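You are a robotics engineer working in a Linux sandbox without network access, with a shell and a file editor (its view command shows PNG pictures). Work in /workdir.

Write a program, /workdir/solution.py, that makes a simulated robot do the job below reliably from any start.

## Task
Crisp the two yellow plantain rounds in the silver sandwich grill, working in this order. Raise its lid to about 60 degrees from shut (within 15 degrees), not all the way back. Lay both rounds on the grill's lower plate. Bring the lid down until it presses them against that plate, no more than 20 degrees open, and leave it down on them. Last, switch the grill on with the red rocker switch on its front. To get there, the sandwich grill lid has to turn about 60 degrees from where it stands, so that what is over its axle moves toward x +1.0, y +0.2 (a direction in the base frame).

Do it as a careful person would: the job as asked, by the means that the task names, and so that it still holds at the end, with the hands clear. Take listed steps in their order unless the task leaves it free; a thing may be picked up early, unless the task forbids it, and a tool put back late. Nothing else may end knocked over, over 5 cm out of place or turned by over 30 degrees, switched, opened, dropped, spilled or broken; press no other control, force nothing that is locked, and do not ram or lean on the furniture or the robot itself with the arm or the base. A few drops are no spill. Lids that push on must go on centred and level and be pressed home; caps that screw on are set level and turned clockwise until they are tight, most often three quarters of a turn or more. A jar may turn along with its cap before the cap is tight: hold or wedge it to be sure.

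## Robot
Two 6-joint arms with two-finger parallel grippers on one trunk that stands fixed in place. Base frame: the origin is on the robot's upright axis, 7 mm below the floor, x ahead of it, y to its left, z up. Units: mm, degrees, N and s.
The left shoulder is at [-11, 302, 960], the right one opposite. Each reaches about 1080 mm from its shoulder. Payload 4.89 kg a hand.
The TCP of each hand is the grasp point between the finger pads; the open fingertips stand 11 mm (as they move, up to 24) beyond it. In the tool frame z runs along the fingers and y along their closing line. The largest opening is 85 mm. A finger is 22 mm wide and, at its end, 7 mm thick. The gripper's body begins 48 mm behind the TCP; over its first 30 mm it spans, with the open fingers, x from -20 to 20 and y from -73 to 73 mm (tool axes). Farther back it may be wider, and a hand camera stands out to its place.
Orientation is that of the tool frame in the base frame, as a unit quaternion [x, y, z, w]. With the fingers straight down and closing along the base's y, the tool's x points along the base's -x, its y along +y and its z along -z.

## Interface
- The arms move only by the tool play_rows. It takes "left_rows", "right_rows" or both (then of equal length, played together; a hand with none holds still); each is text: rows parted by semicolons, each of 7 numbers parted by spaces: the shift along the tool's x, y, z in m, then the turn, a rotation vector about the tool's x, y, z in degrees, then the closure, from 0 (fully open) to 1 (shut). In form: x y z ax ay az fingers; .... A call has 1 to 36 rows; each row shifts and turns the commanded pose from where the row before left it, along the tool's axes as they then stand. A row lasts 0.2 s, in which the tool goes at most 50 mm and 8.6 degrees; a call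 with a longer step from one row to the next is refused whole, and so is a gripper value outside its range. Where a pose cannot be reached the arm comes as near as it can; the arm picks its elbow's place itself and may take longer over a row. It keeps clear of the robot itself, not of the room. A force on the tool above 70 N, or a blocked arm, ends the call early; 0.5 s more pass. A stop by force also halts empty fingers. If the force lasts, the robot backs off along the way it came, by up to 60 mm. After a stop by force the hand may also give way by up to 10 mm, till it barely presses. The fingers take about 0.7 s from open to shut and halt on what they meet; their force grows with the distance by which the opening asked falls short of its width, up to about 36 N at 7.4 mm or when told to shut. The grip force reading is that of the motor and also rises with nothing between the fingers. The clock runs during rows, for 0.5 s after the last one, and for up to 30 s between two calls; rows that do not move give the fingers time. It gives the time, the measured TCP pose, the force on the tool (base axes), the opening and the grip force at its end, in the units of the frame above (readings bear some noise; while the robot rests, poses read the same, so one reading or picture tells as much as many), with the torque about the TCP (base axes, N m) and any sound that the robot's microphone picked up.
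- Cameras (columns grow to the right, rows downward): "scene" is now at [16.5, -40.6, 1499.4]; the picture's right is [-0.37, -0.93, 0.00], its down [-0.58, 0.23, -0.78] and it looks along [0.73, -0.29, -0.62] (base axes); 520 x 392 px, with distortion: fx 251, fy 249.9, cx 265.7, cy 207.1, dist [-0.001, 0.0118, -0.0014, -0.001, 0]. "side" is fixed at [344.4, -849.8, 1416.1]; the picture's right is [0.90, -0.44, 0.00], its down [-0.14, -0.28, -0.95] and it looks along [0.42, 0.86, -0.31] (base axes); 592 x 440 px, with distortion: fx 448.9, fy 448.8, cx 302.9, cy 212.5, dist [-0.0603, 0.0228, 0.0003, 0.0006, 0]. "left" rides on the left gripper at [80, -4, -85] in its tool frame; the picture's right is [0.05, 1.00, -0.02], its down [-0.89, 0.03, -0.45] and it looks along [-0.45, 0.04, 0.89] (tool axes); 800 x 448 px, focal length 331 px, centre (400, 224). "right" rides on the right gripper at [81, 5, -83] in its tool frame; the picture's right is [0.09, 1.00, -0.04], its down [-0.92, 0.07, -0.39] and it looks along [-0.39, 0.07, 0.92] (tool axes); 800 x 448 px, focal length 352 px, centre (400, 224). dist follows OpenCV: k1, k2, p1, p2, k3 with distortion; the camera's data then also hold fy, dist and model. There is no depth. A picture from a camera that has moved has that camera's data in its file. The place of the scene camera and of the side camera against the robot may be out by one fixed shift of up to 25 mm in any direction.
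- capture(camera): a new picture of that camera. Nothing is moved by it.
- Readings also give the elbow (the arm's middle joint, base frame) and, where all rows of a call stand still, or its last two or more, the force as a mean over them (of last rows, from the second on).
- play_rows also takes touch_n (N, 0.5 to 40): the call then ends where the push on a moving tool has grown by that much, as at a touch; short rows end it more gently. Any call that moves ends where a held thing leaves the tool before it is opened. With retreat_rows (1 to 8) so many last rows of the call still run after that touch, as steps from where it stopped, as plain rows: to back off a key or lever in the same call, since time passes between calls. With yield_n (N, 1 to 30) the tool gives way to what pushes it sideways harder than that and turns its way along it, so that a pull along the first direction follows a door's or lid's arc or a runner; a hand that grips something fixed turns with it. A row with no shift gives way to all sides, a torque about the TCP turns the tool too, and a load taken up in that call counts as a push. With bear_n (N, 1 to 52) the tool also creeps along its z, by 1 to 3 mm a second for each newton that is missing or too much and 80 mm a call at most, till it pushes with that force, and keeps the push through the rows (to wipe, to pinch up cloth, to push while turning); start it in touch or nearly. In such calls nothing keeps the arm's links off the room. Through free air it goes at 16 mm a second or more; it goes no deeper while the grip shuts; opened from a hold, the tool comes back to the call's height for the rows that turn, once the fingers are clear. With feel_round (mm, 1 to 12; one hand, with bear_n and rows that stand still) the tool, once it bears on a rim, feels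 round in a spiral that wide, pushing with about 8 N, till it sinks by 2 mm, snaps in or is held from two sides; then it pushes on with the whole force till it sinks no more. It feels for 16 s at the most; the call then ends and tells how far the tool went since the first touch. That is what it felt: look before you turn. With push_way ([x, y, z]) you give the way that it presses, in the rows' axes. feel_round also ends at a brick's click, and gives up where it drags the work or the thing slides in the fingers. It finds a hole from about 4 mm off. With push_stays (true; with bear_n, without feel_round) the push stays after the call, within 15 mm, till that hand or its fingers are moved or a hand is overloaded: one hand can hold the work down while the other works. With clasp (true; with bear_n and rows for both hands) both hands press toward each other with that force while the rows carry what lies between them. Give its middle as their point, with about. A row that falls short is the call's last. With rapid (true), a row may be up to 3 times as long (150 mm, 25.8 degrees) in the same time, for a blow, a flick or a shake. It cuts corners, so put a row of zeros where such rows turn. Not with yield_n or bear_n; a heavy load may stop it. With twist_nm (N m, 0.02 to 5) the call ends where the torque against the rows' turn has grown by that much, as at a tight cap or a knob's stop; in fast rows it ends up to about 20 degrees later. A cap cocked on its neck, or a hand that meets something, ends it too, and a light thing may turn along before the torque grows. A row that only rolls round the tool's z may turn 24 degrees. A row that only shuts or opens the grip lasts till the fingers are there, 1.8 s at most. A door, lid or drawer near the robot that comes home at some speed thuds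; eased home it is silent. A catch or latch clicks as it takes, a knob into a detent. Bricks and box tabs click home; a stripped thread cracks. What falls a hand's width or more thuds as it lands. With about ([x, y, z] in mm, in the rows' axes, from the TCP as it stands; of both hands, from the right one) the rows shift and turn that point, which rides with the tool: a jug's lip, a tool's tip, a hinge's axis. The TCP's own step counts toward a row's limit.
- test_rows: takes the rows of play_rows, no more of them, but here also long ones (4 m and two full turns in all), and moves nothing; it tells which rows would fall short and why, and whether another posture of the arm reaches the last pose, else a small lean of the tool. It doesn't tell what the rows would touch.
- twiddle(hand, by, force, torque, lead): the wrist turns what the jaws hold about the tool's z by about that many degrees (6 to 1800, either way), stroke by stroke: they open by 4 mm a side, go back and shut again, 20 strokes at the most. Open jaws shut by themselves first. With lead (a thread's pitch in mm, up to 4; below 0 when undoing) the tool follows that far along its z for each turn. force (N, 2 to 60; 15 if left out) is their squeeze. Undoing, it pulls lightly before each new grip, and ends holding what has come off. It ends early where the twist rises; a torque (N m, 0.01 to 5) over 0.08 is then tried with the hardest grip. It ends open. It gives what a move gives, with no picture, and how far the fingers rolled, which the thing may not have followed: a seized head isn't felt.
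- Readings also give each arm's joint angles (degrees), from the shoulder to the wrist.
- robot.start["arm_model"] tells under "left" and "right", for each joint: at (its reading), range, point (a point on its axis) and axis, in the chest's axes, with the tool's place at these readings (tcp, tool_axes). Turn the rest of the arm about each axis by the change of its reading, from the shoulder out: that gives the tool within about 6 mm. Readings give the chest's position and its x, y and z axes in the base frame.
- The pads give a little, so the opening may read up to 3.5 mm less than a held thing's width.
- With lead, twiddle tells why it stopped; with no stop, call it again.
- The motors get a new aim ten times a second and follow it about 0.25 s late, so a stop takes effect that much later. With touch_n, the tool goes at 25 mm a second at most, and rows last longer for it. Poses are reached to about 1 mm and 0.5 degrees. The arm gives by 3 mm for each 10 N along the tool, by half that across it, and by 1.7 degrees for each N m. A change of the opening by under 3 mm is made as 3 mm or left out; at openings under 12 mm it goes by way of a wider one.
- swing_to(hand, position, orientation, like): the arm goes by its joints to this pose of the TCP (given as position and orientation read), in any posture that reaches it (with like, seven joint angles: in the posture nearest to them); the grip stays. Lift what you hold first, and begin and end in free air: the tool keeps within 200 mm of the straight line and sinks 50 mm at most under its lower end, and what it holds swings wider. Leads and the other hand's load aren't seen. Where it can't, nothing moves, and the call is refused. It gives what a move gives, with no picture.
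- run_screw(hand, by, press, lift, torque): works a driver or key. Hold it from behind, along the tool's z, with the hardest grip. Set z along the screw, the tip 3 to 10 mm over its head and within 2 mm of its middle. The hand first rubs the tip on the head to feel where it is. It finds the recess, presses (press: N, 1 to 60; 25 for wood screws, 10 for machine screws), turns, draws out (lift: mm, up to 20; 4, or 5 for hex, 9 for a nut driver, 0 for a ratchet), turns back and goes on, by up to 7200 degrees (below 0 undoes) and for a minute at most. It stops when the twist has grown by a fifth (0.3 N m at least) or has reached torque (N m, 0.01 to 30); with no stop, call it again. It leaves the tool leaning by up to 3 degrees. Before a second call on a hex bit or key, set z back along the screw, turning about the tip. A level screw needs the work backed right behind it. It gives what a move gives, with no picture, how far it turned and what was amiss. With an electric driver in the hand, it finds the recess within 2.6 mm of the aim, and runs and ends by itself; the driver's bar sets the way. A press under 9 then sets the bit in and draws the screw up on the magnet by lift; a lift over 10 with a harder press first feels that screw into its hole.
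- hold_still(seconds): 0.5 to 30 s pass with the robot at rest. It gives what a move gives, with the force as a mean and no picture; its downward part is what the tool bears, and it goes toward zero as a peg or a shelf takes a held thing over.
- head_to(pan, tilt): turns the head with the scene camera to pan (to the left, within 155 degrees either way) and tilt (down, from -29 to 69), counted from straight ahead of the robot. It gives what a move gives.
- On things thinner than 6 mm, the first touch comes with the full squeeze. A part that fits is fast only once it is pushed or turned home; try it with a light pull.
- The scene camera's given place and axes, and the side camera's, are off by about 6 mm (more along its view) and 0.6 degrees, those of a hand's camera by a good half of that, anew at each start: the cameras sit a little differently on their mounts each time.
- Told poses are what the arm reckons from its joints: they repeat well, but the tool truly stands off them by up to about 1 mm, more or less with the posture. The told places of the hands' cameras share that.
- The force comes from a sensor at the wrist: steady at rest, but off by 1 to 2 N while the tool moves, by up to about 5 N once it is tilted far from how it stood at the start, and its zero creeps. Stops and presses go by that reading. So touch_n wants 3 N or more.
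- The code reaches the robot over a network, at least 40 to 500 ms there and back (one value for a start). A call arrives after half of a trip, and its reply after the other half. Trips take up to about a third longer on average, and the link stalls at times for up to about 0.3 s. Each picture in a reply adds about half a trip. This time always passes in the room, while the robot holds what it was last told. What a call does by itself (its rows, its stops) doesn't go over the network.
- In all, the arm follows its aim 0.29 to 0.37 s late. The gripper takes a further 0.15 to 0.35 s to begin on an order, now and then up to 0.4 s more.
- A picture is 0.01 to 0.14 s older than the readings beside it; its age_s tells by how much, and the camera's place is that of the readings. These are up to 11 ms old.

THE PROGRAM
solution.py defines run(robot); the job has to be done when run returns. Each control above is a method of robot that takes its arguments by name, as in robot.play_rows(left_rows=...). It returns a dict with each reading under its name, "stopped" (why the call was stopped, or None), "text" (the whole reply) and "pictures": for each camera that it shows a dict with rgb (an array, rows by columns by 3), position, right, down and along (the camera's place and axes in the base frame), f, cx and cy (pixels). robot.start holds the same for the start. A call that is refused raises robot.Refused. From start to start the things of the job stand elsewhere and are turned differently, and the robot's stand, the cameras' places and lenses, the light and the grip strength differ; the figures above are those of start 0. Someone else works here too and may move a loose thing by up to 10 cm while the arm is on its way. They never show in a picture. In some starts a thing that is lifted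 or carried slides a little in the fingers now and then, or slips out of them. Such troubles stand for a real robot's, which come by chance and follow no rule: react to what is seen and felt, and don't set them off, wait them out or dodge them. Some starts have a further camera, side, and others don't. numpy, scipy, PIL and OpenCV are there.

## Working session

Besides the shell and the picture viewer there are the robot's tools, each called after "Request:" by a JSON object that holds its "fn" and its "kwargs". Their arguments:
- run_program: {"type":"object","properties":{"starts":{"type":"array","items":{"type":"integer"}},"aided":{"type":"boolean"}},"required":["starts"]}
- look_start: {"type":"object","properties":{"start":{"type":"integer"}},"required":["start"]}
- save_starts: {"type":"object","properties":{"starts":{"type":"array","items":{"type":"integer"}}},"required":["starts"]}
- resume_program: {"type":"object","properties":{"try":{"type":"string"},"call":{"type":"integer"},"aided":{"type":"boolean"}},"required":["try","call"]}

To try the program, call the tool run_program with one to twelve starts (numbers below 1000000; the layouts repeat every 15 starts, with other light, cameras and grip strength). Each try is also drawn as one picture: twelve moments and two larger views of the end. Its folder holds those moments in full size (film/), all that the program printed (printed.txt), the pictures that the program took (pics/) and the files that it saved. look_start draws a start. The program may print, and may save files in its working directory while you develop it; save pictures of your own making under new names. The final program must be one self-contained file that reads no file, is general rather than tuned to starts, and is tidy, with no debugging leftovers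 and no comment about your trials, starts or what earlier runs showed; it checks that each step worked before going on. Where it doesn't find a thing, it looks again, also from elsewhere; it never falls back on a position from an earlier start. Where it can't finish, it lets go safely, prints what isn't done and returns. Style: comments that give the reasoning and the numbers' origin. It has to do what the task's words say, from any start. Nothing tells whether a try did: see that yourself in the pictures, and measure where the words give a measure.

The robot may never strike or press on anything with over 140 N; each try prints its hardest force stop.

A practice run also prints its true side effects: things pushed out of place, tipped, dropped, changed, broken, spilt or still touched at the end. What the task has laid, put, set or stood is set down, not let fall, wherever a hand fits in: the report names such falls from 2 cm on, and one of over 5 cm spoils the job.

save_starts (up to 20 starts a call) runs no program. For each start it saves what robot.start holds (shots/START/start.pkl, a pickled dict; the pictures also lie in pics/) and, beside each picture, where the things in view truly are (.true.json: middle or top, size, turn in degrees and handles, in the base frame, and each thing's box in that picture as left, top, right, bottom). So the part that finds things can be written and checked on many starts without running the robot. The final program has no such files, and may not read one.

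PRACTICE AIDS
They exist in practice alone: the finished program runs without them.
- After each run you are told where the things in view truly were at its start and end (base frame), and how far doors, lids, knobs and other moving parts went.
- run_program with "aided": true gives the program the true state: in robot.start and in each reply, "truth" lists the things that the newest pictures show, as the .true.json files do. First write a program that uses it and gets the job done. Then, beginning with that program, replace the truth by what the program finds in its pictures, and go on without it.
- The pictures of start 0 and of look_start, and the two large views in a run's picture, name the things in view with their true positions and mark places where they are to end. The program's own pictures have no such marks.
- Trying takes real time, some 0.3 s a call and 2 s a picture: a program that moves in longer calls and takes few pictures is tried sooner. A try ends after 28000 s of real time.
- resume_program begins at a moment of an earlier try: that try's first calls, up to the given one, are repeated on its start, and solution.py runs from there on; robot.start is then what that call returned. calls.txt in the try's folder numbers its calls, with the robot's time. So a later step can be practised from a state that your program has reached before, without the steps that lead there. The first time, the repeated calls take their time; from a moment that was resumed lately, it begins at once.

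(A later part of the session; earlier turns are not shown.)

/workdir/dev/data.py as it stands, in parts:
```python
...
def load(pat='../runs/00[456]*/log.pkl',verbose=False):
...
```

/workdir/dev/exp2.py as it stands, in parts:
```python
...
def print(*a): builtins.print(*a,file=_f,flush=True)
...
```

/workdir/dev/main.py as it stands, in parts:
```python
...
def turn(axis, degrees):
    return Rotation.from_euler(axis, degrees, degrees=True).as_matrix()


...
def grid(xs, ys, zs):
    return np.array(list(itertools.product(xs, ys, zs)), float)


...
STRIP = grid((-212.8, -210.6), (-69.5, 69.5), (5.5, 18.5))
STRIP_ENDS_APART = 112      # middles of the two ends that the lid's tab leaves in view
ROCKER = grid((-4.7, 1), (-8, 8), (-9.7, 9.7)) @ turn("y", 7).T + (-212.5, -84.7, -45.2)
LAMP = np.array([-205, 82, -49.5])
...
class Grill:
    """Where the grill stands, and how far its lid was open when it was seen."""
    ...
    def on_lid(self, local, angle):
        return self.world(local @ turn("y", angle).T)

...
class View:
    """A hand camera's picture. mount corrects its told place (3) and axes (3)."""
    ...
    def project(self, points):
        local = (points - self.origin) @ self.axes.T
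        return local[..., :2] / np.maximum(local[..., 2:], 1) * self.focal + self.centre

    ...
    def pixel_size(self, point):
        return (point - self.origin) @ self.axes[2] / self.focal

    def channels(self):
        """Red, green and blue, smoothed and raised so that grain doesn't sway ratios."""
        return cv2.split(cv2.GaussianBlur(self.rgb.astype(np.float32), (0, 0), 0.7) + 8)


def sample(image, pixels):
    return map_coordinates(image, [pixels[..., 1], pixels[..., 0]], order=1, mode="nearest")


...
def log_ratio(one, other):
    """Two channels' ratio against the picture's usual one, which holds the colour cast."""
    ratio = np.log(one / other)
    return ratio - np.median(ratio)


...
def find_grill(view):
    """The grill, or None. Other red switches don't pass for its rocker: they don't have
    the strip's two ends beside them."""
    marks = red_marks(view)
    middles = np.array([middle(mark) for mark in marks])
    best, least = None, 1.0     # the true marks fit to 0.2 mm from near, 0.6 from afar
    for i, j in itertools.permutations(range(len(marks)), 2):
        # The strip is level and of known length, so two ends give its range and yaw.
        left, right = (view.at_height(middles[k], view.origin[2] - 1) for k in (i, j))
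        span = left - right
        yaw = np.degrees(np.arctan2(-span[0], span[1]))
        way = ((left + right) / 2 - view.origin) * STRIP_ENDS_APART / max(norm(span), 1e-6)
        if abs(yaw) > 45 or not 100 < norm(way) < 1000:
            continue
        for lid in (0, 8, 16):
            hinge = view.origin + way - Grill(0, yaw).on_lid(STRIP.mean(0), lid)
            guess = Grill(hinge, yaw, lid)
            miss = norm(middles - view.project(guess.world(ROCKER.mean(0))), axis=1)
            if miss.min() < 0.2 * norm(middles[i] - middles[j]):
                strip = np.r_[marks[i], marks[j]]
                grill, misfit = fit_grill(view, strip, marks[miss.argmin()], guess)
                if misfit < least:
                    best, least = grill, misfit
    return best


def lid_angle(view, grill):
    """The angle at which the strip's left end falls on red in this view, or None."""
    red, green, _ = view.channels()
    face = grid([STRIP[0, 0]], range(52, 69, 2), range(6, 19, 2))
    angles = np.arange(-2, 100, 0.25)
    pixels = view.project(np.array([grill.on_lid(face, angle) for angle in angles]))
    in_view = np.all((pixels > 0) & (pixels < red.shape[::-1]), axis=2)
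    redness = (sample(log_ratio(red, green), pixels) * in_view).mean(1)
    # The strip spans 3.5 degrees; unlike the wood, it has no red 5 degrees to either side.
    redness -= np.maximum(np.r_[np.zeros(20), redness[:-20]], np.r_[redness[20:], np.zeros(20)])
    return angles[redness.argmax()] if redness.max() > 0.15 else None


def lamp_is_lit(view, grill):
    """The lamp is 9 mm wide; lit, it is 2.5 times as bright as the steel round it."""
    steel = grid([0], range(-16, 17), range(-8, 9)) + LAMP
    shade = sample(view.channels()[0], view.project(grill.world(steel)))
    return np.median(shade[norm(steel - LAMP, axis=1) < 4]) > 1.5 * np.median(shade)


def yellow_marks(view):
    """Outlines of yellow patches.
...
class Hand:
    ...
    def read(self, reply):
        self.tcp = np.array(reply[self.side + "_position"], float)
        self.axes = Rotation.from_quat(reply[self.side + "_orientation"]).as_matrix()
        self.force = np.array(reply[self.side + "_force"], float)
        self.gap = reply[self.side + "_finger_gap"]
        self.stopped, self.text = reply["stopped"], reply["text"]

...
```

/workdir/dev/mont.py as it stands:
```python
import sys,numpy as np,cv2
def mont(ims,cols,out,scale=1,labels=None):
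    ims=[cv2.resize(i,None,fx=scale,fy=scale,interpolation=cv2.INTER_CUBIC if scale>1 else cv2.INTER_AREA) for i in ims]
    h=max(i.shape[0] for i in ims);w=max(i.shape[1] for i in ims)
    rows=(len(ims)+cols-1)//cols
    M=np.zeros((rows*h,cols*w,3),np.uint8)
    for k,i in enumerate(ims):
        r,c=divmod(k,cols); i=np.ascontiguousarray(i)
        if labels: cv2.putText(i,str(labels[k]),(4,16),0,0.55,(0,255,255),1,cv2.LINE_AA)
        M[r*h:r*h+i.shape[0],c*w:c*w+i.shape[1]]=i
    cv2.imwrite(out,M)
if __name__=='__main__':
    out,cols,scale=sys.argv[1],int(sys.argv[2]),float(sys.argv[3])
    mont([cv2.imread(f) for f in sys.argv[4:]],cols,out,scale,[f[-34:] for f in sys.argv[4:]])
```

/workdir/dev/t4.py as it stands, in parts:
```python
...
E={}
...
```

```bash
        return Pose(self.grill.world(under) - axes @ corner, axes, opening)

    def swing_fork(self, angle, degrees_a_row):
        now = min(range(-2, 70), key=lambda a: norm(self.fork(a).tcp - self.left.tcp))
        angles = np.linspace(now, angle, int(abs(angle - now) / degrees_a_row) + 2)[1:]
        return self.left.move(*map(self.fork, angles))

    def lid_is_at(self, angle, within):
        seen = lid_angle(self.left.look(), self.grill)
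        return seen is not None and abs(seen - angle) <= within

    def raise_lid(self):
        self.left.reach(LEFT_REST)
        self.left.look()
        for _ in range(3):
            self.locate_grill()
            self.right.reach(LOOKOUTS[0])
            below = self.grill.lid - 1.5        # 6 mm under the tab, in a slot of 31 mm
            ready = self.fork(below, depth=-30)
            self.left.reach(shifted(ready, (-30, 20, 80)), ready)
            if self.lid_is_at(self.grill.lid, 2):
                self.lid_held = self.left.move(self.fork(below), step=4, touch_n=6)
            if self.lid_held:
                self.swing_fork(LID_OPEN, 2)
                if self.lid_is_at(LID_OPEN, 10):
                    return
            self.leave_lid()
        raise Unfinished("the lid did not come up")

    def leave_lid(self):
        """Ease the lid down until it lies on what is under it, and take the hand away."""
        if self.lid_held:
            for angle, degrees_a_row in ((14, 2), (0, 0.7)):
                if not any(self.swing_fork(angle, degrees_a_row) for _ in range(3)):
                    raise Unfinished("the lid could not be let down")
            self.lid_held = False
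        self.left.nudge(self.grill.axes @ turn("y", 35) @ (-46, 0, 0), step=10)
        self.left.reach(Pose(self.left.tcp + (-100, 150, 120), self.left.axes), LEFT_REST)

    def lower_lid(self):
        self.leave_lid()
        self.locate_grill()
        # The plates are 15 mm apart when shut, so rounds 26 mm high hold it at 5 degrees.
        if not 2.5 < self.grill.lid < 12:
            raise Unfinished(f"the lid stands at {self.grill.lid:.0f} degrees, not on the rounds")

    # -- the rounds

    def holding(self, centre, heading=None, opening=None):
        """The right hand's pose that has a round with its middle at centre in its tips."""
        axes = tool(self.grill.yaw + SLANT if heading is None else heading, LEAN)
        return Pose(centre + 2 * UP - 15 * axes[:, 2], axes, opening)

    def in_tips(self):
        return self.right.tcp - 2 * UP + 15 * self.right.axes[:, 2]

    def on_grill(self, piece):
        return self.grill.local(piece.centre)[2] > LEDGE_Z

    def back_out(self):
        """Up over any round, but not into the left hand, and out in front of the grill."""
        x, y, z = self.grill.local(self.right.tcp)
        z = max(z, min(z + 45, 60))
        self.right.reach(*(Pose(self.grill.world(point), self.right.axes)
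                           for point in ((x, y, z), (min(x, -300), min(y, -60), z))))

    def look_at_plate(self):
        self.right.reach(self.holding(self.grill.world((-230, -60, 70)), opening=WIDE))
        return [r for r in find_rounds(self.right.look(), self.grill) if self.on_grill(r)]

    def search_counter(self):
        """The rounds on the counter, the foremost first: the hand hangs out to the front."""
        for lookout in LOOKOUTS:
            self.right.move(lookout)
            seen = find_rounds(self.right.look(), self.grill)
            loose = [piece for piece in seen if not self.on_grill(piece)]
            if loose or len(seen) == 2:
                return sorted(loose, key=lambda piece: self.grill.local(piece.centre)[0])
        return []

    def choose_heading(self, piece, others):
        """The heading nearest to the arm's own that leaves room for both open fingers."""
        if self.on_grill(piece):
            natural, spread = self.grill.yaw + SLANT, 20
        else:
            # The forearm comes from beside the right shoulder.
            natural = np.degrees(np.arctan2(piece.centre[1] + 420, piece.centre[0] - 60))
            spread = 60

        def cost(heading):
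            tips = piece.centre + np.outer((-36, 36), turn("z", heading)[:, 1])
            room = [norm(tip - other.centre) - ROUND_RADIUS for tip in tips for other in others]
            if not self.on_grill(piece):
                room += list(GRILL_FRONT - self.grill.local(tips)[:, 0])
            tight = max(0, 20 - min(room, default=20))      # a finger takes up 12 mm
            tried = sum(abs(heading - bad) < 12 for bad in self.bad_headings)
            return abs(heading - natural) + 5 * tight + 100 * tried

        return min(natural + np.arange(-spread, spread + 1, 5), key=cost)

    def pick(self, piece, others):
        """Take a round up, looking at it again on the way down. True if it is held."""
        heading = self.choose_heading(piece, others)
        x, y, _ = self.grill.local(piece.centre)
        if self.on_grill(piece):
            stations = [45 * UP]
        else:
            # The fingers pass 10 mm in front of the grill's tab on their way down.
            back = self.grill.axes[:, 0] * min(0, GRILL_FRONT - 25 - x)
            stations = [back + 110 * UP, back + 45 * UP]
        sizes = [piece.size]
        for station in stations:
            if not self.right.move(self.holding(piece.centre + station, heading, 65)):
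                self.bad_headings.append(heading)
                return False
            seen = [r for r in find_rounds(self.right.look(), self.grill)
                    if norm(r.centre - piece.centre) < 12]
            if not seen:
                return False
            piece = seen[0]
            sizes.append(piece.size)
        grip = self.holding(piece.centre, heading)
        self.right.move(grip, step=4, touch_n=4)
        if norm(self.right.tcp - grip.tcp) > 4:
            self.bad_headings.append(heading)
            return False
        self.right.fingers(self.grip_opening * np.median(sizes + [1]))
        self.round_held = True
        # Only as high as it takes to pass over the other round.
        self.right.nudge(-40 * self.right.axes[:, 2], step=15)
        if self.see_held() is None:
            # Left lying in its place, it was held too lightly.
            if any(norm(r.centre - piece.centre) < 3
                   for r in find_rounds(self.right.look(), self.grill)):
                self.grip_opening = max(self.grip_opening - 0.5, GRIP_OPENING - 1.5)
        return self.round_held

    def see_held(self):
        """Where the round sits in the fingers, or None if it is gone."""
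        held = find_held_round(self.right.look(), self.in_tips(), self.right.axes[:, 1])
        self.round_held = held is not None
        return held

    def carry(self, x, y):
        """Bring the round low along the counter and in over the plate's rim."""
        over = PLATE_Z + ROUND_HALF + 16
        way = [(x, y, over)]
        now = self.grill.local(self.in_tips())
        if now[2] < over:
            way = [(-300, y - 50, now[2]), (-265, y - 50, over)] + way
        else:
            way = [(x, y, now[2])] + way
        arrived = self.right.move(*(self.holding(self.grill.world(p)) for p in way), step=25)
        held = self.see_held()
        if held and not arrived:
            raise Unfinished("a round could not be brought over the plate")
        return held

    def set_down(self, centre):
        """Lower the round, whose middle is at centre, on what is under it, and let go."""
        local = self.grill.local(centre)
        rest = self.right.tcp - (local[2] - ground_under(local) - ROUND_HALF) * UP
        # The force reading wanders in motion, so a touch well above the ground is doubted.
        for _ in range(3):
            self.right.move(Pose(rest - 1.5 * UP, self.right.axes), step=1.2, touch_n=3)
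            if self.right.tcp[2] < rest[2] + 3:
                break
        self.right.fingers(55)
        self.round_held = False

    def well_laid(self, rounds):
        """Those of the rounds on the grill that lie where the lid will bear on them."""
        good = []
        for piece in sorted(rounds, key=lambda r: abs(self.grill.local(r.centre)[0] - PLACES_X)):
            x, y, _ = self.grill.local(piece.centre)
            # At 5 degrees, 3 mm more from the hinge is 0.25 mm more room under the lid.
            abreast = all(abs(self.grill.local(r.centre)[0] - x) < 3 for r in good)
            if abs(x - PLACES_X) < 15 and 25 < abs(y) < 70 and abreast:
                good.append(piece)
        return good

    def lay_rounds(self):
        inside = []
        for _ in range(10):
            good = self.well_laid(inside)
            if len(good) == 2:
                break
            astray = [r for r in inside if all(r is not g for g in good)]
            piece, *others = (astray or self.search_counter()) or [None]
            x, y = PLACES_X, PLACES_Y[0]
            if good:
                x, taken, _ = self.grill.local(good[0].centre)
                y = max(PLACES_Y, key=lambda place: abs(place - taken))
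            if piece and self.pick(piece, others + good):
                self.bad_headings = []
                held = self.carry(x, y)
                if held:
                    self.set_down(held.centre)
            self.back_out()
            inside = self.look_at_plate()
        self.back_out()
        self.right.reach(LOOKOUTS[0])
        if len(self.well_laid(inside)) < 2:
            raise Unfinished("the rounds did not both get to their places on the plate")

    # -- the switch

    def press_rocker(self):
        """Push the rocker's lower half, 1 mm at a time, until it clicks."""
        axes = tool(self.grill.yaw, 50, -90)    # flat enough for the rim, camera to the side

        def at(x):
            # The upper fingertip's edge pushes; it goes down as the rocker's face tips.
            spot = self.grill.world((x, -85, -52.5 - 0.6 * max(x + 217, -3)))
            return Pose(spot - axes @ (0, -7, fingertip(0)), axes, 0)

        clear = shifted(at(-280), 80 * UP)
        self.right.reach(clear, at(-228))
        self.right.reach(at(-219), step=4)
        idle = self.right.force
        for x in range(-219, -207):
            self.right.nudge(at(x + 1).tcp - at(x).tcp)
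            if "heard: click" in self.right.text or norm(self.right.force - idle) > 25:
                break
        self.right.reach(at(-235), clear)

    def switch_on(self):
        for _ in range(3):
            self.press_rocker()
            if lamp_is_lit(self.locate_grill(), self.grill):
                return
        raise Unfinished("the pilot lamp stays dark")

    def clear_away(self):
        """Put down whatever is still held and take both hands away."""
        if self.round_held:
            self.set_down(self.in_tips())
        if self.grill:
            self.back_out()
        self.right.reach(LOOKOUTS[0])
        if self.lid_held:
            self.leave_lid()


def run(robot):
    job = Job(robot)
    steps = [("raise the lid", job.raise_lid), ("lay the rounds on the plate", job.lay_rounds),
             ("bring the lid down on them", job.lower_lid), ("switch on", job.switch_on)]
    try:
        while steps:
            steps[0][1]()
            steps.pop(0)
        print(f"Done: the lid lies on both rounds at {job.grill.lid:.0f} degrees, the lamp is lit.")
    except (Unfinished, robot.Refused) as reason:
        print(f"Stopped: {reason}. Not done: {', '.join(name for name, _ in steps)}.")
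    try:
        job.clear_away()
    except (Unfinished, robot.Refused) as reason:
        print(f"The hands are not clear: {reason}.")
E
cat > tail_dev.py <<'E'


# ---- dev logging
import pickle as _pk, time as _tm, sys as _sys
_run = run
class _Spy:
    def __init__(s, robot):
        s.r = robot; s.start = robot.start; s.Refused = robot.Refused; s.log = [('start', {}, robot.start)]; s.f = open('full.txt', 'w')
    def who(s):
        f = _sys._getframe(2); o = []
        while f and len(o) < 5:
            if f.f_code.co_name not in ('move', 'reach', 'look', 'run', '<genexpr>', 'w'): o.append(f.f_code.co_name)
            f = f.f_back
        return '<'.join(o[:2])
    def play_rows(s, **k):
        r = s.r.play_rows(**k); s.log.append(('play_rows', k, r)); h = 'left' if 'left_rows' in k else 'right'
        extra = [l for l in r['text'].split('\n') if not l.startswith(('left_', 'right_', 'right joints allow', 'left joints allow', 'chest', 'head', 'clock'))]
        print(len(s.log) - 1, s.who(), h, 't', r['clock'], r[h + '_position'], 'f', r[h + '_force'], 'ask %.1f' % (85 * (1 - float(k[h + '_rows'].split()[-1]))), r[h + '_finger_gap'], r[h + '_grip_force'], ('!! ' + ' | '.join(extra)) if extra else '', file=s.f, flush=True)
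        return r
    def capture(s, **k):
        r = s.r.capture(**k); s.log.append(('capture', dict(k, who=s.who()), r)); print(len(s.log) - 1, s.who(), 'capture', k['camera'], file=s.f, flush=True); return r
def _show(v):
    if isinstance(v, Grill): return 'G%s %.2f lid %.2f' % (np.round(v.hinge, 1), v.yaw, v.lid)
    if isinstance(v, Round): return 'R%s ' % np.round(v.centre, 1) + ' '.join(str(x if x is None else np.round(x, 3)) for x in v[1:])
    if isinstance(v, list): return '[' + ', '.join(map(_show, v)) + ']'
    return str(np.round(v, 2) if isinstance(v, np.ndarray) else v)
def run(robot):
    spy = _Spy(robot); G = globals(); old = {}
    for n in ('find_grill', 'find_rounds', 'find_held_round', 'lid_angle', 'lamp_is_lit', 'fit_mount'):
        def w(*a, _f=G[n], _n=n):
            t = _tm.process_time(); v = _f(*a); print('      =', _n, _show(v), '(%.1fs)' % (_tm.process_time() - t), file=spy.f, flush=True); return v
        old[n] = G[n]; G[n] = w
    try: _run(spy)
    finally:
        G.update(old); _pk.dump(spy.log, open('calls.pkl', 'wb'))
E
cat > t4.py <<'E'
import data,main as M,numpy as np,time
E={}
for R in data.load():
    for i,d in enumerate(R['shots']):
        v=M.View(d['pic'],R['M'][d['hand']])
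        try: P,yaw=data.gt(d['truth']);ang=[t for t in d['truth'] if t['name']=='sandwich grill lid'][0]['now']
        except: continue
        G=M.Grill(P,R['yaw'])
        if d['hand']=='right' and d['tag'] in('survey','front','front2','front3'):
            t=time.time();g=M.find_grill(v);t=time.time()-t
            if g is None: print('none',R['name'],d['tag']);continue
            E.setdefault(d['tag'],[]).append(np.r_[G.local(g.world((-215,-85,-45)))-(-215,-85,-45),g.yaw-G.yaw,g.lid-ang,t,M.lamp_is_lit(v,g)])
        if d['hand']=='left' and d['tag'] in('look','in','raised','half','rest'):
            a=M.lid_angle(v,G)
            if a is None or abs(a-ang)>1.2: print(R['name'],d['tag'],a,ang)
for k,v in E.items(): print(k,len(v),np.mean(v,0),np.std(v,0))
E
python3 t4.py; cat main.py tail_dev.py > ../solution.py
```

```text
[-212.79 -210.61   69.46    5.53   18.43   -4.19   -0.18    7.98    9.74  -84.63  -45.26    1.      0.3 ] 0.9837136295506856
('survey', 'right') 13 [-4.29 -0.42  1.75  0.13 -3.85 -0.32  0.56  0.49  0.32] [2.33 0.69 2.45 0.68 2.92 0.77 3.59 0.98 0.26]
('survey', 'left') 8 [-5.47  4.55  5.71 -0.47 -4.86  4.28  5.86 -0.58 -0.21] [12.86  9.39  9.71  0.52 12.36  8.94  9.82  0.86  0.49]
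('look', 'right') 15 [ 0.3   0.01 -0.31 -0.19  0.81  0.58 -0.62 -0.05  0.14] [0.67 0.62 0.68 0.15 0.9  0.73 0.87 0.27 0.11]
('front', 'right') 14 [-0.14  0.01  0.42  0.19 -0.15 -0.08  0.72  0.05 -0.02] [0.6  0.57 0.8  0.2  0.59 0.65 1.07 0.27 0.1 ]
('front2', 'right') 6 [-0.23 -0.3  -0.16  0.53 -0.25 -0.28 -0.05  0.31 -0.04] [0.75 0.55 0.82 0.16 0.74 0.62 1.08 0.17 0.08]
('front3', 'right') 14 [-0.38 -0.11  0.23  0.5  -0.38 -0.03  0.34  0.4  -0.02] [0.69 0.62 0.75 0.28 0.68 0.65 0.88 0.32 0.07]
none 005_start0 survey
005_start0 look 1.5 -0.0
005_start0 in 2.75 -0.0
005_start0 half 18.0 16.1
005_start0 rest 7.25 5.0
005_start1 look 2.0 -0.0
005_start1 in 2.25 -0.0
005_start1 half 17.75 16.1
005_start1 rest 6.0 4.5
005_start11 look 1.75 -0.0
005_start11 in 2.75 -0.0
005_start11 half 18.0 16.0
005_start11 rest 4.75 2.3
005_start14 look 2.5 -0.0
005_start14 in 2.75 -0.0
005_start14 half 18.25 16.2
005_start14 rest 7.5 4.9
005_start6 look 1.25 -0.0
005_start6 in 2.75 -0.0
005_start6 half 18.0 16.2
005_start6 rest 7.25 4.9
005_start9 look 1.5 -0.0
005_start9 in 2.75 -0.0
005_start9 half 18.0 16.2
005_start9 rest 5.25 2.6
none 006_start0 survey
survey 13 [-2.93 -0.32  1.19  0.24  0.    1.72  0.  ] [3.   0.7  2.43 0.7  0.   1.21 0.  ]
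front 14 [-0.15  0.17  0.05  0.08  0.    0.02  0.  ] [0.54 0.57 0.8  0.21 0.   0.   0.  ]
front2 6 [ 0.48 -0.07 -0.37  0.44  0.04  0.03  0.  ] [0.88 0.74 1.06 0.23 0.08 0.   0.  ]
front3 14 [ 0.65 -0.91 -0.05  0.65  0.03  0.04  0.93] [0.87 2.17 0.77 0.64 0.04 0.01 0.26]
```

```bash
cd /workdir/dev; python3 - <<'E'
s=open('main.py').read()
a=s.index('def lid_angle');b=s.index('def lamp_is_lit')
s=s[:a]+'''def lid_angle(view, grill):
    """The angle at which the strip's left end falls on red in this view, or None.

    It goes by the strip's lower edge, since the lid's steel mirrors the upper one.
    """
    red, green, _ = view.channels()
    angles = np.arange(-2, 100, 0.25)

    def redness(heights):
        band = grid([STRIP[0, 0]], range(52, 69, 2), heights)
        pixels = view.project(np.array([grill.on_lid(band, angle) for angle in angles]))
        in_view = np.all((pixels > 0) & (pixels < red.shape[::-1]), axis=(1, 2))
        return np.where(in_view, sample(np.log(red / green), pixels).mean(1), np.nan)

    # Unlike an edge of the red-brown wood, the strip has no red well above it either.
    step = redness(range(6, 13)) - np.maximum(redness(range(-1, 6)), redness(range(36, 43)) - 0.1)
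    step = np.nan_to_num(step)
    return angles[step.argmax()] if step.max() > 0.15 else None


'''+s[b:]
s=s.replace('''        if abs(yaw) > 45 or not 100 < norm(way) < 1000:
            continue
''','''        # Each end shows about 350 mm2, less where the tab or a flat angle hides some.
        areas = [cv2.contourArea(marks[k]) * view.pixel_size(view.origin + way) ** 2 for k in (i, j)]
        if abs(yaw) > 45 or not 100 < norm(way) < 1000 or min(areas) < 50 or max(areas) > 900:
            continue
''')
s=s.replace("grid((-4.7, 1), (-8, 8), (-9.7, 9.7)) @ turn(\"y\", 7).T + (-212.5, -84.7, -45.2)","grid((-2, 2), (-8, 8), (-9.7, 9.7)) @ turn(\"y\", 7).T + (-214.7, -84.6, -45)")
open('main.py','w').write(s)
s=open('t4.py').read()
s=s.replace("            E.setdefault","            if abs(g.yaw-G.yaw)>1: print(R['name'],d['tag'],g.hinge-G.hinge,g.yaw,yaw,G.yaw)\n            E.setdefault")
open('t4.py','w').write(s)
E
python3 t4.py; cat main.py tail_dev.py > ../solution.py
```

```text
none 005_start0 survey
005_start0 in 4.75 -0.0
005_start1 in 4.25 -0.0
005_start1 front3 [-0.53  2.25 -0.72] 6.567393499673083 5.637542884459888 4.84400037508068
005_start11 in 5.0 -0.0
005_start11 front3 [-1.35  1.51 -0.29] -0.31418571528842115 -0.7282969530764213 -2.668634569344275
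005_start14 in 5.0 -0.0
005_start14 rest 9.5 4.9
005_start6 survey [-1.49  9.27 -3.66] 11.216783073463814 8.783115356117767 8.783115356117767
005_start6 in 4.75 -0.0
005_start6 rest 9.25 4.9
005_start9 in 4.75 -0.0
005_start9 rest 7.25 2.6
none 006_start0 survey
006_start5 survey [ 0.82  3.53 -2.99] 12.254092659534813 11.214914684653571 11.214914684653571
survey 13 [-2.96 -0.41  1.43  0.34  0.    0.35  0.  ] [2.98 0.71 2.42 0.7  0.   0.27 0.  ]
front 14 [-0.09  0.14  0.15  0.15  0.    0.02  0.  ] [0.54 0.57 0.8  0.2  0.   0.   0.  ]
front2 6 [ 0.31 -0.01 -0.02  0.35 -0.04  0.03  0.  ] [0.85 0.76 1.06 0.18 0.08 0.   0.  ]
front3 14 [ 0.73 -0.91  0.09  0.69 -0.    0.04  0.93] [0.82 2.17 0.75 0.61 0.01 0.01 0.26]
```

```bash
cd /workdir/dev; cat > t5.py <<'E'
import data,main as M,numpy as np,cv2
from mont import mont
ims=[];lab=[]
for R in data.load():
    for i,d in enumerate(R['shots']):
        if not(d['hand']=='left' and d['tag'] in('look','in','raised')) or R['name'][:3]!='005': continue
        v=M.View(d['pic'],R['M'][d['hand']]);G=M.Grill(R['P'],R['yaw']);ang=[t for t in d['truth'] if t['name']=='sandwich grill lid'][0]['now']
        r,g,b=v.channels();L=M.log_ratio(r,g)
        prof=[M.sample(L,v.project(G.on_lid(M.grid([-212.8],range(52,69,2),[z]),ang))).mean() for z in range(-12,60,4)]
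        print(R['name'][4:],d['tag'],np.round(np.array(prof)*100).astype(int))
E
python3 t5.py
```

```text
start0 look [-1 -2  1 -1 -2 80 82 82 73 97 83 -1  5  3 -1 -1 -1 -1]
start0 in [-2  0  0  2 -3 30 37 42 38 59 77  0  3 -1 -1 -2 -1 -2]
start0 raised [  2   3   2  -1   0 102 114 118  21  -2  -4  -5  -4  -3  -2  -2  -1  -2]
start1 look [ 6  6 10  2 44 67 67 68 38 60 37  2 17 -1 -2 -2 -2 -2]
start1 in [ 3  8  5  8 17 34 34 40 19 92 43  0  5  0 -4 -3 -2 -2]
start1 raised [  1   1   1   3  27  93  99 101   6  -3  -4  -4  -4  -4  -4  -4  -4  -3]
start11 look [ 0 -1  2 -1 -4 74 77 79 72 59 51 12  1 12 -2 -3 -2 -2]
start11 in [ 0 -1  2  6  5 34 44 49 36 38 96 47  0  4  1 -4 -4 -4]
start11 raised [ 3  4  5 -1  2 84 90 93 30  4 -2 -2 -2 -2 -1 -1 -1  0]
start14 look [ 5  9  8  9  4 75 78 78 77 67 85 12  2 10 -4 -4 -4 -4]
start14 in [ 6  5  4  7  7 28 35 42 54 26 72 30  0 -2 -1 -2 -3 -2]
start14 raised [  1   4   8   5   4 100 108 114  24   0  -5  -5  -5  -6  -6  -6  -5  -5]
start6 look [ 0  0  1  2 38 75 77 79 67 67 69  1  7  6 -2 -2 -2 -1]
start6 in [-1  0  3  3 23 34 41 51 47 10 86 23  0  3  0 -3 -1 -2]
start6 raised [  4   3   6   1  19  90  95 100  15  -2  -5  -5  -5  -4  -4  -3  -2  -1]
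start9 look [ 3  4  5  2  1 80 83 82 63 74 74  4  9  6 -2 -2 -2 -2]
start9 in [ 5  2  7  2  3 37 45 51 50 12 65  3  1  0  0 -2 -3 -2]
start9 raised [ -2  -3  -2   2   5 101 107 109  23  -3  -2  -2  -2  -2  -2  -2  -2  -1]
```

Request:
{"fn": "run_program", "kwargs": {"starts": [7,8,10], "aided": true}}

```text
start 7: the program ran to its end; ended at 121 s after 68 calls; force stops 0; side effects: none; picture: runs/007_start7/film.png
truly, at the start (base frame, mm): sandwich grill lid middle [860.0, -157.0, 1006.0], turned to -0.0 degrees (shut 0.0, open 100.0); fried plantain round middle [489.0, -271.0, 928.0], turned 170.0 degrees; fried plantain round middle [595.0, -1.0, 928.0], turned -28.0 degrees; sandwich grill switch middle [766.0, -247.0, 945.0], turned to -7.0 degrees (shut -7.0, open 7.0)
truly, at the end (base frame, mm): sandwich grill lid middle [862.0, -157.0, 1016.0], turned to 4.7 degrees (shut 0.0, open 100.0); fried plantain round middle [828.0, -123.0, 988.0], turned -171.0 degrees; sandwich grill plate top [867.0, -156.0, 975.0], turned -87.0 degrees; fried plantain round middle [832.0, -196.0, 988.0], turned -27.0 degrees; sandwich grill switch middle [766.0, -247.0, 945.0], turned to 7.0 degrees (shut -7.0, open 7.0); front right burner grate middle [559.0, 228.0, 928.0], turned -91.0 degrees; front right burner cap middle [559.0, 228.0, 927.0], turned -91.0 degrees; front right burner knob middle [401.0, 190.0, 841.0], turned to 0.0 degrees (shut 0.0, open 190.0); back right burner knob middle [402.0, 277.0, 841.0], turned to 0.0 degrees (shut 0.0, open 190.0)
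truly, parts that move: sandwich grill lid turns from 0 (shut) to 100 (open) degrees: -0 at the start, -0 to 60.1 on the way, 4.7 at the end; sandwich grill switch turns from -7 (shut) to 7 (open) degrees: -7 at the start, -7 to 7 on the way, 7 at the end; front right burner knob turns from 0 (shut) to 190 (open) degrees: 0 at the start, 0 to 0 on the way, 0 at the end; back right burner knob turns from 0 (shut) to 190 (open) degrees: 0 at the start, 0 to 0 on the way, 0 at the end; coffee maker switch turns from -7 (shut) to 7 (open) degrees: -7 at the start, -7 to -7 on the way, -7 at the end; coffee maker lid turns from 0 (shut) to 100 (open) degrees: -0 at the start, -0 to -0 on the way, -0 at the end
Done: the lid lies on both rounds at 5 degrees, the lamp is lit.

start 8: the program ran to its end; ended at 122 s after 67 calls; force stops 0; side effects: none; picture: runs/007_start8/film.png
truly, at the start (base frame, mm): sandwich grill lid middle [851.0, -112.0, 1007.0], turned to -0.0 degrees (shut 0.0, open 100.0); fried plantain round middle [635.0, -559.0, 928.0], turned 13.0 degrees; fried plantain round middle [587.0, -368.0, 928.0], turned 145.0 degrees; sandwich grill switch middle [768.0, -213.0, 945.0], turned to -7.0 degrees (shut -7.0, open 7.0); front right burner grate middle [505.0, 231.0, 929.0], turned -82.0 degrees; front right burner cap middle [505.0, 231.0, 927.0], turned -82.0 degrees; hood light switch middle [681.0, 162.0, 1622.0], turned to -7.0 degrees (shut -7.0, open 7.0)
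truly, at the end (base frame, mm): sandwich grill lid middle [853.0, -112.0, 1016.0], turned to 4.7 degrees (shut 0.0, open 100.0); fried plantain round middle [827.0, -155.0, 988.0], turned 72.0 degrees; sandwich grill plate top [858.0, -111.0, 975.0], turned -80.0 degrees; fried plantain round middle [813.0, -80.0, 988.0], turned -176.0 degrees; sandwich grill switch middle [768.0, -213.0, 945.0], turned to 7.0 degrees (shut -7.0, open 7.0); front right burner grate middle [505.0, 231.0, 929.0], turned -82.0 degrees; front right burner cap middle [505.0, 231.0, 927.0], turned -82.0 degrees; front right burner knob middle [354.0, 177.0, 841.0], turned to 0.0 degrees (shut 0.0, open 190.0); back right burner knob middle [345.0, 264.0, 841.0], turned to 0.0 degrees (shut 0.0, open 190.0)
truly, parts that move: sandwich grill lid turns from 0 (shut) to 100 (open) degrees: -0 at the start, -0 to 59.8 on the way, 4.7 at the end; sandwich grill switch turns from -7 (shut) to 7 (open) degrees: -7 at the start, -7 to 7 on the way, 7 at the end; hood light switch turns from -7 (shut) to 7 (open) degrees: -7 at the start, -7 to -7 on the way, -7 at the end; front right burner knob turns from 0 (shut) to 190 (open) degrees: 0 at the start, 0 to 0 on the way, 0 at the end; back right burner knob turns from 0 (shut) to 190 (open) degrees: 0 at the start, 0 to 0 on the way, 0 at the end; coffee maker switch turns from -7 (shut) to 7 (open) degrees: -7 at the start, -7 to -7 on the way, -7 at the end; coffee maker lid turns from 0 (shut) to 100 (open) degrees: -0 at the start, -0 to -0 on the way, -0 at the end; microwave door turns from 0 (shut) to 100 (open) degrees: 0 at the start, 0 to 0 on the way, 0 at the end
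Done: the lid lies on both rounds at 5 degrees, the lamp is lit.

start 10: the program ran to its end; ended at 129 s after 67 calls; force stops 0; side effects: none; picture: runs/007_start10/film.png
truly, at the start (base frame, mm): sandwich grill lid middle [822.0, -126.0, 1005.0], turned to -0.0 degrees (shut 0.0, open 100.0); fried plantain round middle [448.0, -419.0, 926.0], turned 2.0 degrees; fried plantain round middle [580.0, -245.0, 926.0], turned 138.0 degrees; sandwich grill switch middle [732.0, -220.0, 943.0], turned to -7.0 degrees (shut -7.0, open 7.0)
truly, at the end (base frame, mm): sandwich grill lid middle [824.0, -126.0, 1014.0], turned to 4.6 degrees (shut 0.0, open 100.0); fried plantain round middle [787.0, -91.0, 986.0], turned 43.0 degrees; sandwich grill plate top [829.0, -125.0, 973.0], turned -85.0 degrees; fried plantain round middle [793.0, -167.0, 986.0], turned 159.0 degrees; sandwich grill switch middle [732.0, -220.0, 943.0], turned to 7.0 degrees (shut -7.0, open 7.0); front right burner grate middle [497.0, 253.0, 927.0], turned -87.0 degrees; front right burner cap middle [497.0, 252.0, 925.0], turned -87.0 degrees; front right burner knob middle [348.0, 201.0, 839.0], turned to 0.0 degrees (shut 0.0, open 190.0); back right burner knob middle [346.0, 288.0, 839.0], turned to 0.0 degrees (shut 0.0, open 190.0)
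truly, parts that move: sandwich grill lid turns from 0 (shut) to 100 (open) degrees: -0 at the start, -0 to 59.9 on the way, 4.6 at the end; sandwich grill switch turns from -7 (shut) to 7 (open) degrees: -7 at the start, -7 to 7 on the way, 7 at the end; front right burner knob turns from 0 (shut) to 190 (open) degrees: 0 at the start, 0 to 0 on the way, 0 at the end; back right burner knob turns from 0 (shut) to 190 (open) degrees: 0 at the start, 0 to 0 on the way, 0 at the end; coffee maker switch turns from -7 (shut) to 7 (open) degrees: -7 at the start, -7 to -7 on the way, -7 at the end; coffee maker lid turns from 0 (shut) to 100 (open) degrees: -0 at the start, -0 to -0 on the way, -0 at the end
Done: the lid lies on both rounds at 5 degrees, the lamp is lit.
```

View /workdir/runs/007_start8/film.png

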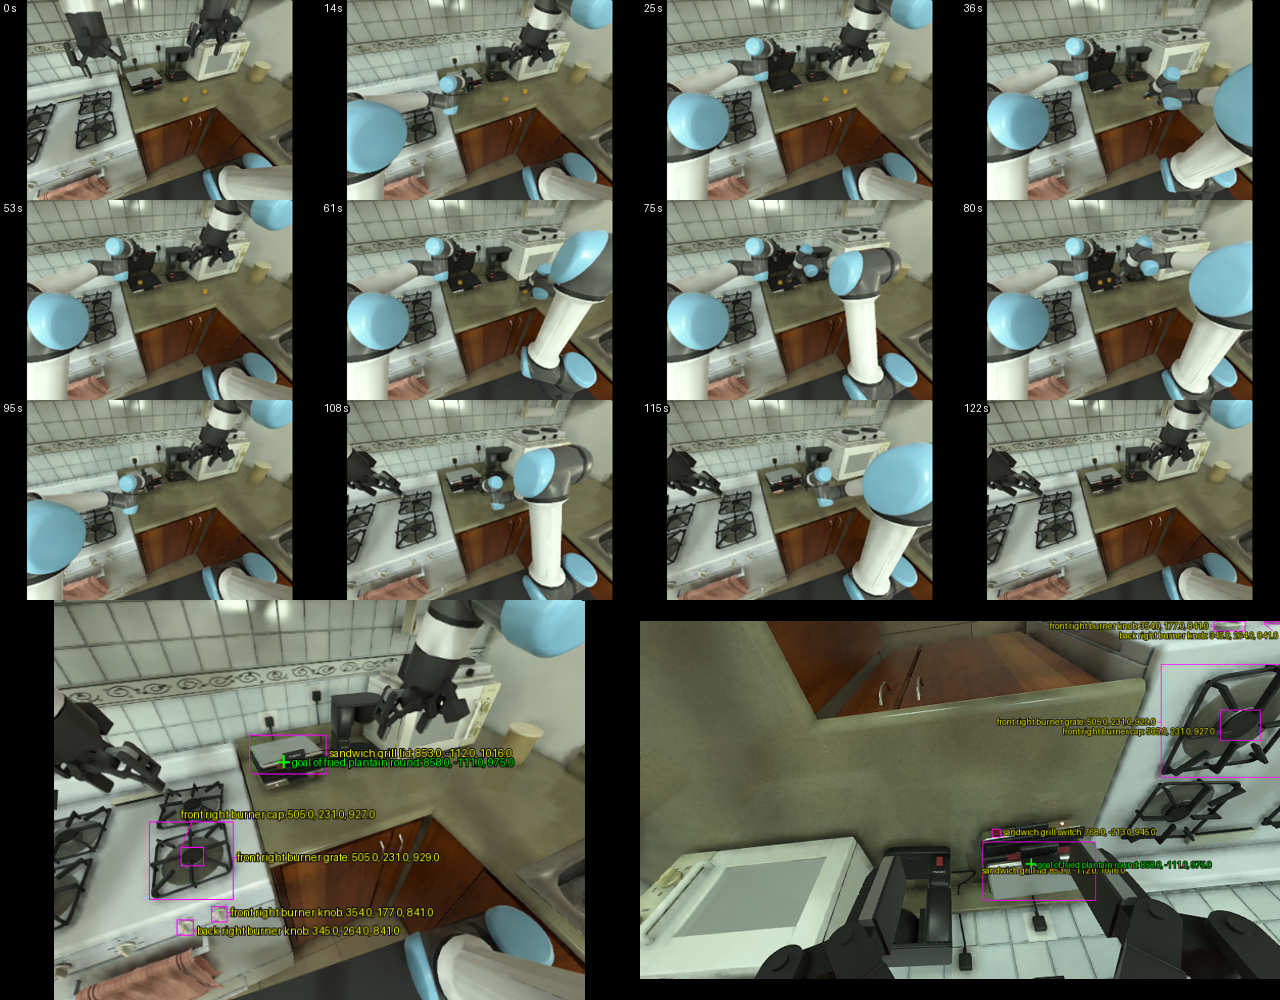

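```bash
cd /workdir; cut -c1-210 runs/007_start8/full.txt
```

```text
1 raise_lid<<module> left t 1.6 [399.5, 200.2, 1249.5] f [-1.6, 0.8, -0.6] ask 85.0 85.3 0.1 
2 raise_lid<<module> capture left
      = fit_mount [ 2.25  2.04  1.   -0.03  0.37  0.2 ] (0.3s)
3 locate_grill<raise_lid right t 3.5 [420.3, -249.9, 1280.0] f [1.0, 0.7, -1.2] ask 85.0 85.3 0.1 
4 locate_grill<raise_lid capture right
      = fit_mount [-3.03 -0.44  0.07  0.53 -0.01  0.19] (0.4s)
      = find_grill G[958.2 -95.1 992.4] 9.83 lid 0.00 (0.0s)
5 front_view<close_in right t 6.6 [663.9, -147.0, 1084.1] f [1.0, 1.6, -1.8] ask 85.0 85.3 0.1 
6 front_view<close_in capture right
      = fit_mount [-3.08 -0.48  0.08  0.56 -0.04  0.2 ] (0.4s)
      = find_grill G[963.3 -92.3 990.2] 10.05 lid 0.00 (0.0s)
7 raise_lid<<module> right t 10.1 [399.9, -300.6, 1279.7] f [0.1, 0.6, -0.5] ask 85.0 85.3 0.0 
8 raise_lid<<module> left t 13.6 [711.9, -124.2, 1053.9] f [-3.0, 3.0, -0.2] ask 85.0 85.3 0.1 
9 lid_is_at<raise_lid capture left
      = fit_mount [ 1.76  2.2   1.03 -0.11  0.18  0.32] (0.4s)
      = lid_angle 0.0 (0.0s)
10 raise_lid<<module> left t 17.3 [747.0, -117.6, 1025.8] f [-3.5, 2.3, -0.1] ask 85.0 85.3 0.0 
11 swing_fork<raise_lid left t 25.2 [840.4, -94.1, 1215.0] f [-4.8, 2.4, -1.7] ask 28.0 27.6 0.2 
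12 lid_is_at<raise_lid capture left
      = lid_angle 60.0 (0.0s)
13 search_counter<lay_rounds right t 26.3 [400.5, -299.7, 1279.7] f [-0.1, 0.8, -0.9] ask 85.0 85.3 0.0 
14 search_counter<lay_rounds capture right
      = find_rounds [R[ 586.  -368.1  928.2] 1.01 0.19, R[ 633.3 -559.5  928.2] 1.008 0.211] (0.1s)
15 pick<lay_rounds right t 28.8 [578.7, -369.9, 1053.7] f [0.3, 0.7, -1.3] ask 65.0 65.3 0.0 
16 pick<lay_rounds capture right
      = find_rounds [R[ 587.1 -367.6  928.2] 0.999 0.232, R[ 634.4 -559.1  928.2] 0.993 0.267] (0.1s)
17 pick<lay_rounds right t 30.1 [580.0, -368.3, 988.9] f [0.4, 0.5, -1.4] ask 65.0 65.3 0.2 
18 pick<lay_rounds capture right
      = find_rounds [R[ 587.6 -367.9  928.2] 1.002 0.204, R[ 635.2 -560.   928.2] 0.98 0.318] (0.1s)
19 pick<lay_rounds right t 33.5 [579.7, -368.9, 942.5] f [0.2, 1.3, -0.8] ask 65.0 65.3 0.1 
20 fingers<pick right t 35.0 [579.6, -368.9, 942.7] f [0.0, 0.9, -0.3] ask 33.0 34.8 3.9 
21 nudge<pick right t 36.4 [560.0, -370.9, 977.0] f [0.8, 0.8, -1.6] ask 33.0 34.8 3.9 
22 see_held<pick capture right
      = find_held_round R[ 567.5 -370.2  962.1] 0.933 0.478 (0.1s)
23 carry<lay_rounds right t 41.1 [808.1, -85.0, 1020.0] f [0.6, 1.3, -0.9] ask 33.0 34.8 4.1 
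24 see_held<carry capture right
      = find_held_round R[ 813.3  -79.6 1004.3] 0.925 0.621 (0.1s)
25 set_down<lay_rounds right t 45.1 [807.8, -85.0, 1002.5] f [1.3, 1.7, 0.2] ask 33.0 34.8 3.8 
26 fingers<set_down right t 46.4 [807.8, -85.0, 1002.5] f [1.2, 1.4, -0.4] ask 55.0 55.1 0.1 
27 back_out<lay_rounds right t 48.6 [678.1, -203.7, 1047.6] f [1.2, 1.8, -0.7] ask 55.0 55.1 0.1 
28 look_at_plate<lay_rounds right t 49.8 [742.1, -196.4, 1074.8] f [1.0, 1.4, -1.2] ask 85.0 85.3 0.1 
29 look_at_plate<lay_rounds capture right
      = find_rounds [R[813.  -78.6 988.2] 1.008 0.25, R[888.2  24.2 928.2] 1.521 1.099] (0.0s)
30 search_counter<lay_rounds right t 52.9 [399.4, -300.4, 1279.0] f [0.2, 0.3, -1.3] ask 85.0 85.3 0.2 
31 search_counter<lay_rounds capture right
      = find_rounds [R[ 633.1 -559.4  928.2] 1.01 0.248, R[810.5 -79.6 988.2] 1.029 0.284] (0.1s)
32 pick<lay_rounds right t 56.0 [625.3, -557.6, 1053.6] f [0.6, 0.5, -1.1] ask 65.0 65.3 0.1 
33 pick<lay_rounds capture right
      = find_rounds [R[ 634.  -559.1  928.2] 1.002 0.243] (0.0s)
34 pick<lay_rounds right t 57.4 [627.1, -557.1, 987.9] f [0.2, 0.6, -1.6] ask 65.0 65.3 0.0 
35 pick<lay_rounds capture right
      = find_rounds [R[ 634.5 -559.   928.2] 0.994 0.215] (0.0s)
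36 pick<lay_rounds right t 60.7 [627.1, -557.5, 944.0] f [0.0, 0.7, -1.2] ask 65.0 65.3 0.0 
37 fingers<pick right t 62.2 [627.0, -557.4, 944.0] f [-0.1, 0.9, -1.0] ask 33.0 34.1 3.4 
38 nudge<pick right t 63.6 [607.4, -552.8, 977.5] f [0.3, 0.3, -1.7] ask 33.0 34.1 3.2 
39 see_held<pick capture right
      = find_held_round R[ 614.8 -554.   960.8] 0.919 0.532 (0.1s)
40 carry<lay_rounds right t 68.9 [821.3, -160.6, 1021.4] f [1.2, 1.0, -1.4] ask 33.0 34.1 3.8 
41 see_held<carry capture right
      = find_held_round R[ 826.5 -155.1 1006.2] 0.977 0.519 (0.1s)
42 set_down<lay_rounds right t 73.5 [821.5, -160.7, 1003.5] f [1.4, 1.2, -0.2] ask 33.0 34.1 3.7 !! stopped in row 17 (right hand): the force on the tool changed by as much as was asked; the commanded pose now 
43 fingers<set_down right t 74.9 [821.5, -160.7, 1003.6] f [1.3, 1.2, -0.5] ask 55.0 54.9 0.0 
44 back_out<lay_rounds right t 76.8 [678.8, -204.3, 1048.6] f [1.3, 1.1, -0.8] ask 55.0 54.9 0.0 
45 look_at_plate<lay_rounds right t 78.6 [742.1, -196.5, 1075.7] f [0.9, 0.9, -1.2] ask 85.0 84.8 0.0 
46 look_at_plate<lay_rounds capture right
      = find_rounds [R[ 827.7 -154.2  988.2] 1.018 0.239, R[813.  -78.4 988.2] 1.001 0.268] (0.1s)
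47 back_out<lay_rounds right t 80.2 [678.8, -207.8, 1075.3] f [0.6, 0.8, -0.8] ask 85.0 84.8 0.1 
48 lay_rounds<<module> right t 82.7 [399.8, -299.4, 1280.1] f [-0.1, 1.1, -0.9] ask 85.0 84.8 0.0 
49 swing_fork<leave_lid left t 88.3 [757.6, -115.8, 1090.2] f [-4.0, 2.9, -1.5] ask 85.0 85.3 0.2 
50 swing_fork<leave_lid left t 93.2 [748.9, -117.6, 1032.7] f [-2.9, 2.5, -0.8] ask 85.0 85.3 0.2 
51 nudge<leave_lid left t 95.0 [711.2, -124.3, 1058.4] f [-2.2, 2.5, -1.0] ask 85.0 85.3 0.1 
52 leave_lid<lower_lid left t 99.2 [399.1, 198.7, 1252.3] f [-1.1, 0.3, -0.5] ask 85.0 85.3 0.0 
53 front_view<close_in right t 101.9 [667.5, -145.7, 1078.8] f [0.8, 1.1, -0.8] ask 85.0 84.8 0.1 
54 front_view<close_in capture right
      = find_grill G[963.8 -93.2 990.6] 9.82 lid 4.76 (0.0s)
55 press_rocker<switch_on right t 105.8 [731.9, -218.7, 949.8] f [1.1, 1.0, -1.8] ask 0.0 0.0 35.2 
56 press_rocker<switch_on right t 107.2 [739.4, -218.2, 950.0] f [0.9, 1.0, -1.8] ask 0.0 0.0 35.8 
57 nudge<press_rocker right t 108.1 [740.8, -218.6, 949.1] f [1.5, 1.2, -2.0] ask 0.0 0.0 35.5 
58 nudge<press_rocker right t 109.1 [742.5, -217.9, 948.8] f [1.5, 1.0, -2.0] ask 0.0 0.0 35.7 
59 nudge<press_rocker right t 110.0 [743.0, -218.3, 947.6] f [0.7, 1.4, -1.8] ask 0.0 0.0 35.6 
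60 nudge<press_rocker right t 111.2 [743.4, -218.3, 947.6] f [-1.5, 1.4, -2.3] ask 0.0 0.0 35.3 
61 nudge<press_rocker right t 112.2 [743.5, -218.3, 947.6] f [-1.9, -0.2, -0.6] ask 0.0 0.0 35.9 
62 nudge<press_rocker right t 113.1 [745.0, -218.0, 946.3] f [-3.3, -0.3, -0.7] ask 0.0 0.0 35.5 !! heard: click
63 press_rocker<switch_on right t 114.8 [681.0, -228.4, 1029.8] f [1.3, 1.4, -2.5] ask 0.0 0.0 35.2 
64 front_view<close_in right t 118.0 [668.9, -144.0, 1080.5] f [0.7, 0.8, -1.8] ask 85.0 85.3 0.0 
65 front_view<close_in capture right
      = find_grill G[963.5 -91.6 990.3] 10.31 lid 4.63 (0.0s)
      = lamp_is_lit True (0.0s)
66 back_out<clear_away right t 119.5 [678.5, -204.0, 1080.9] f [1.2, 1.1, -1.2] ask 85.0 85.3 0.1 
67 clear_away<<module> right t 122.0 [400.5, -300.3, 1280.6] f [0.5, 0.6, -1.0] ask 85.0 85.3 0.0 
```

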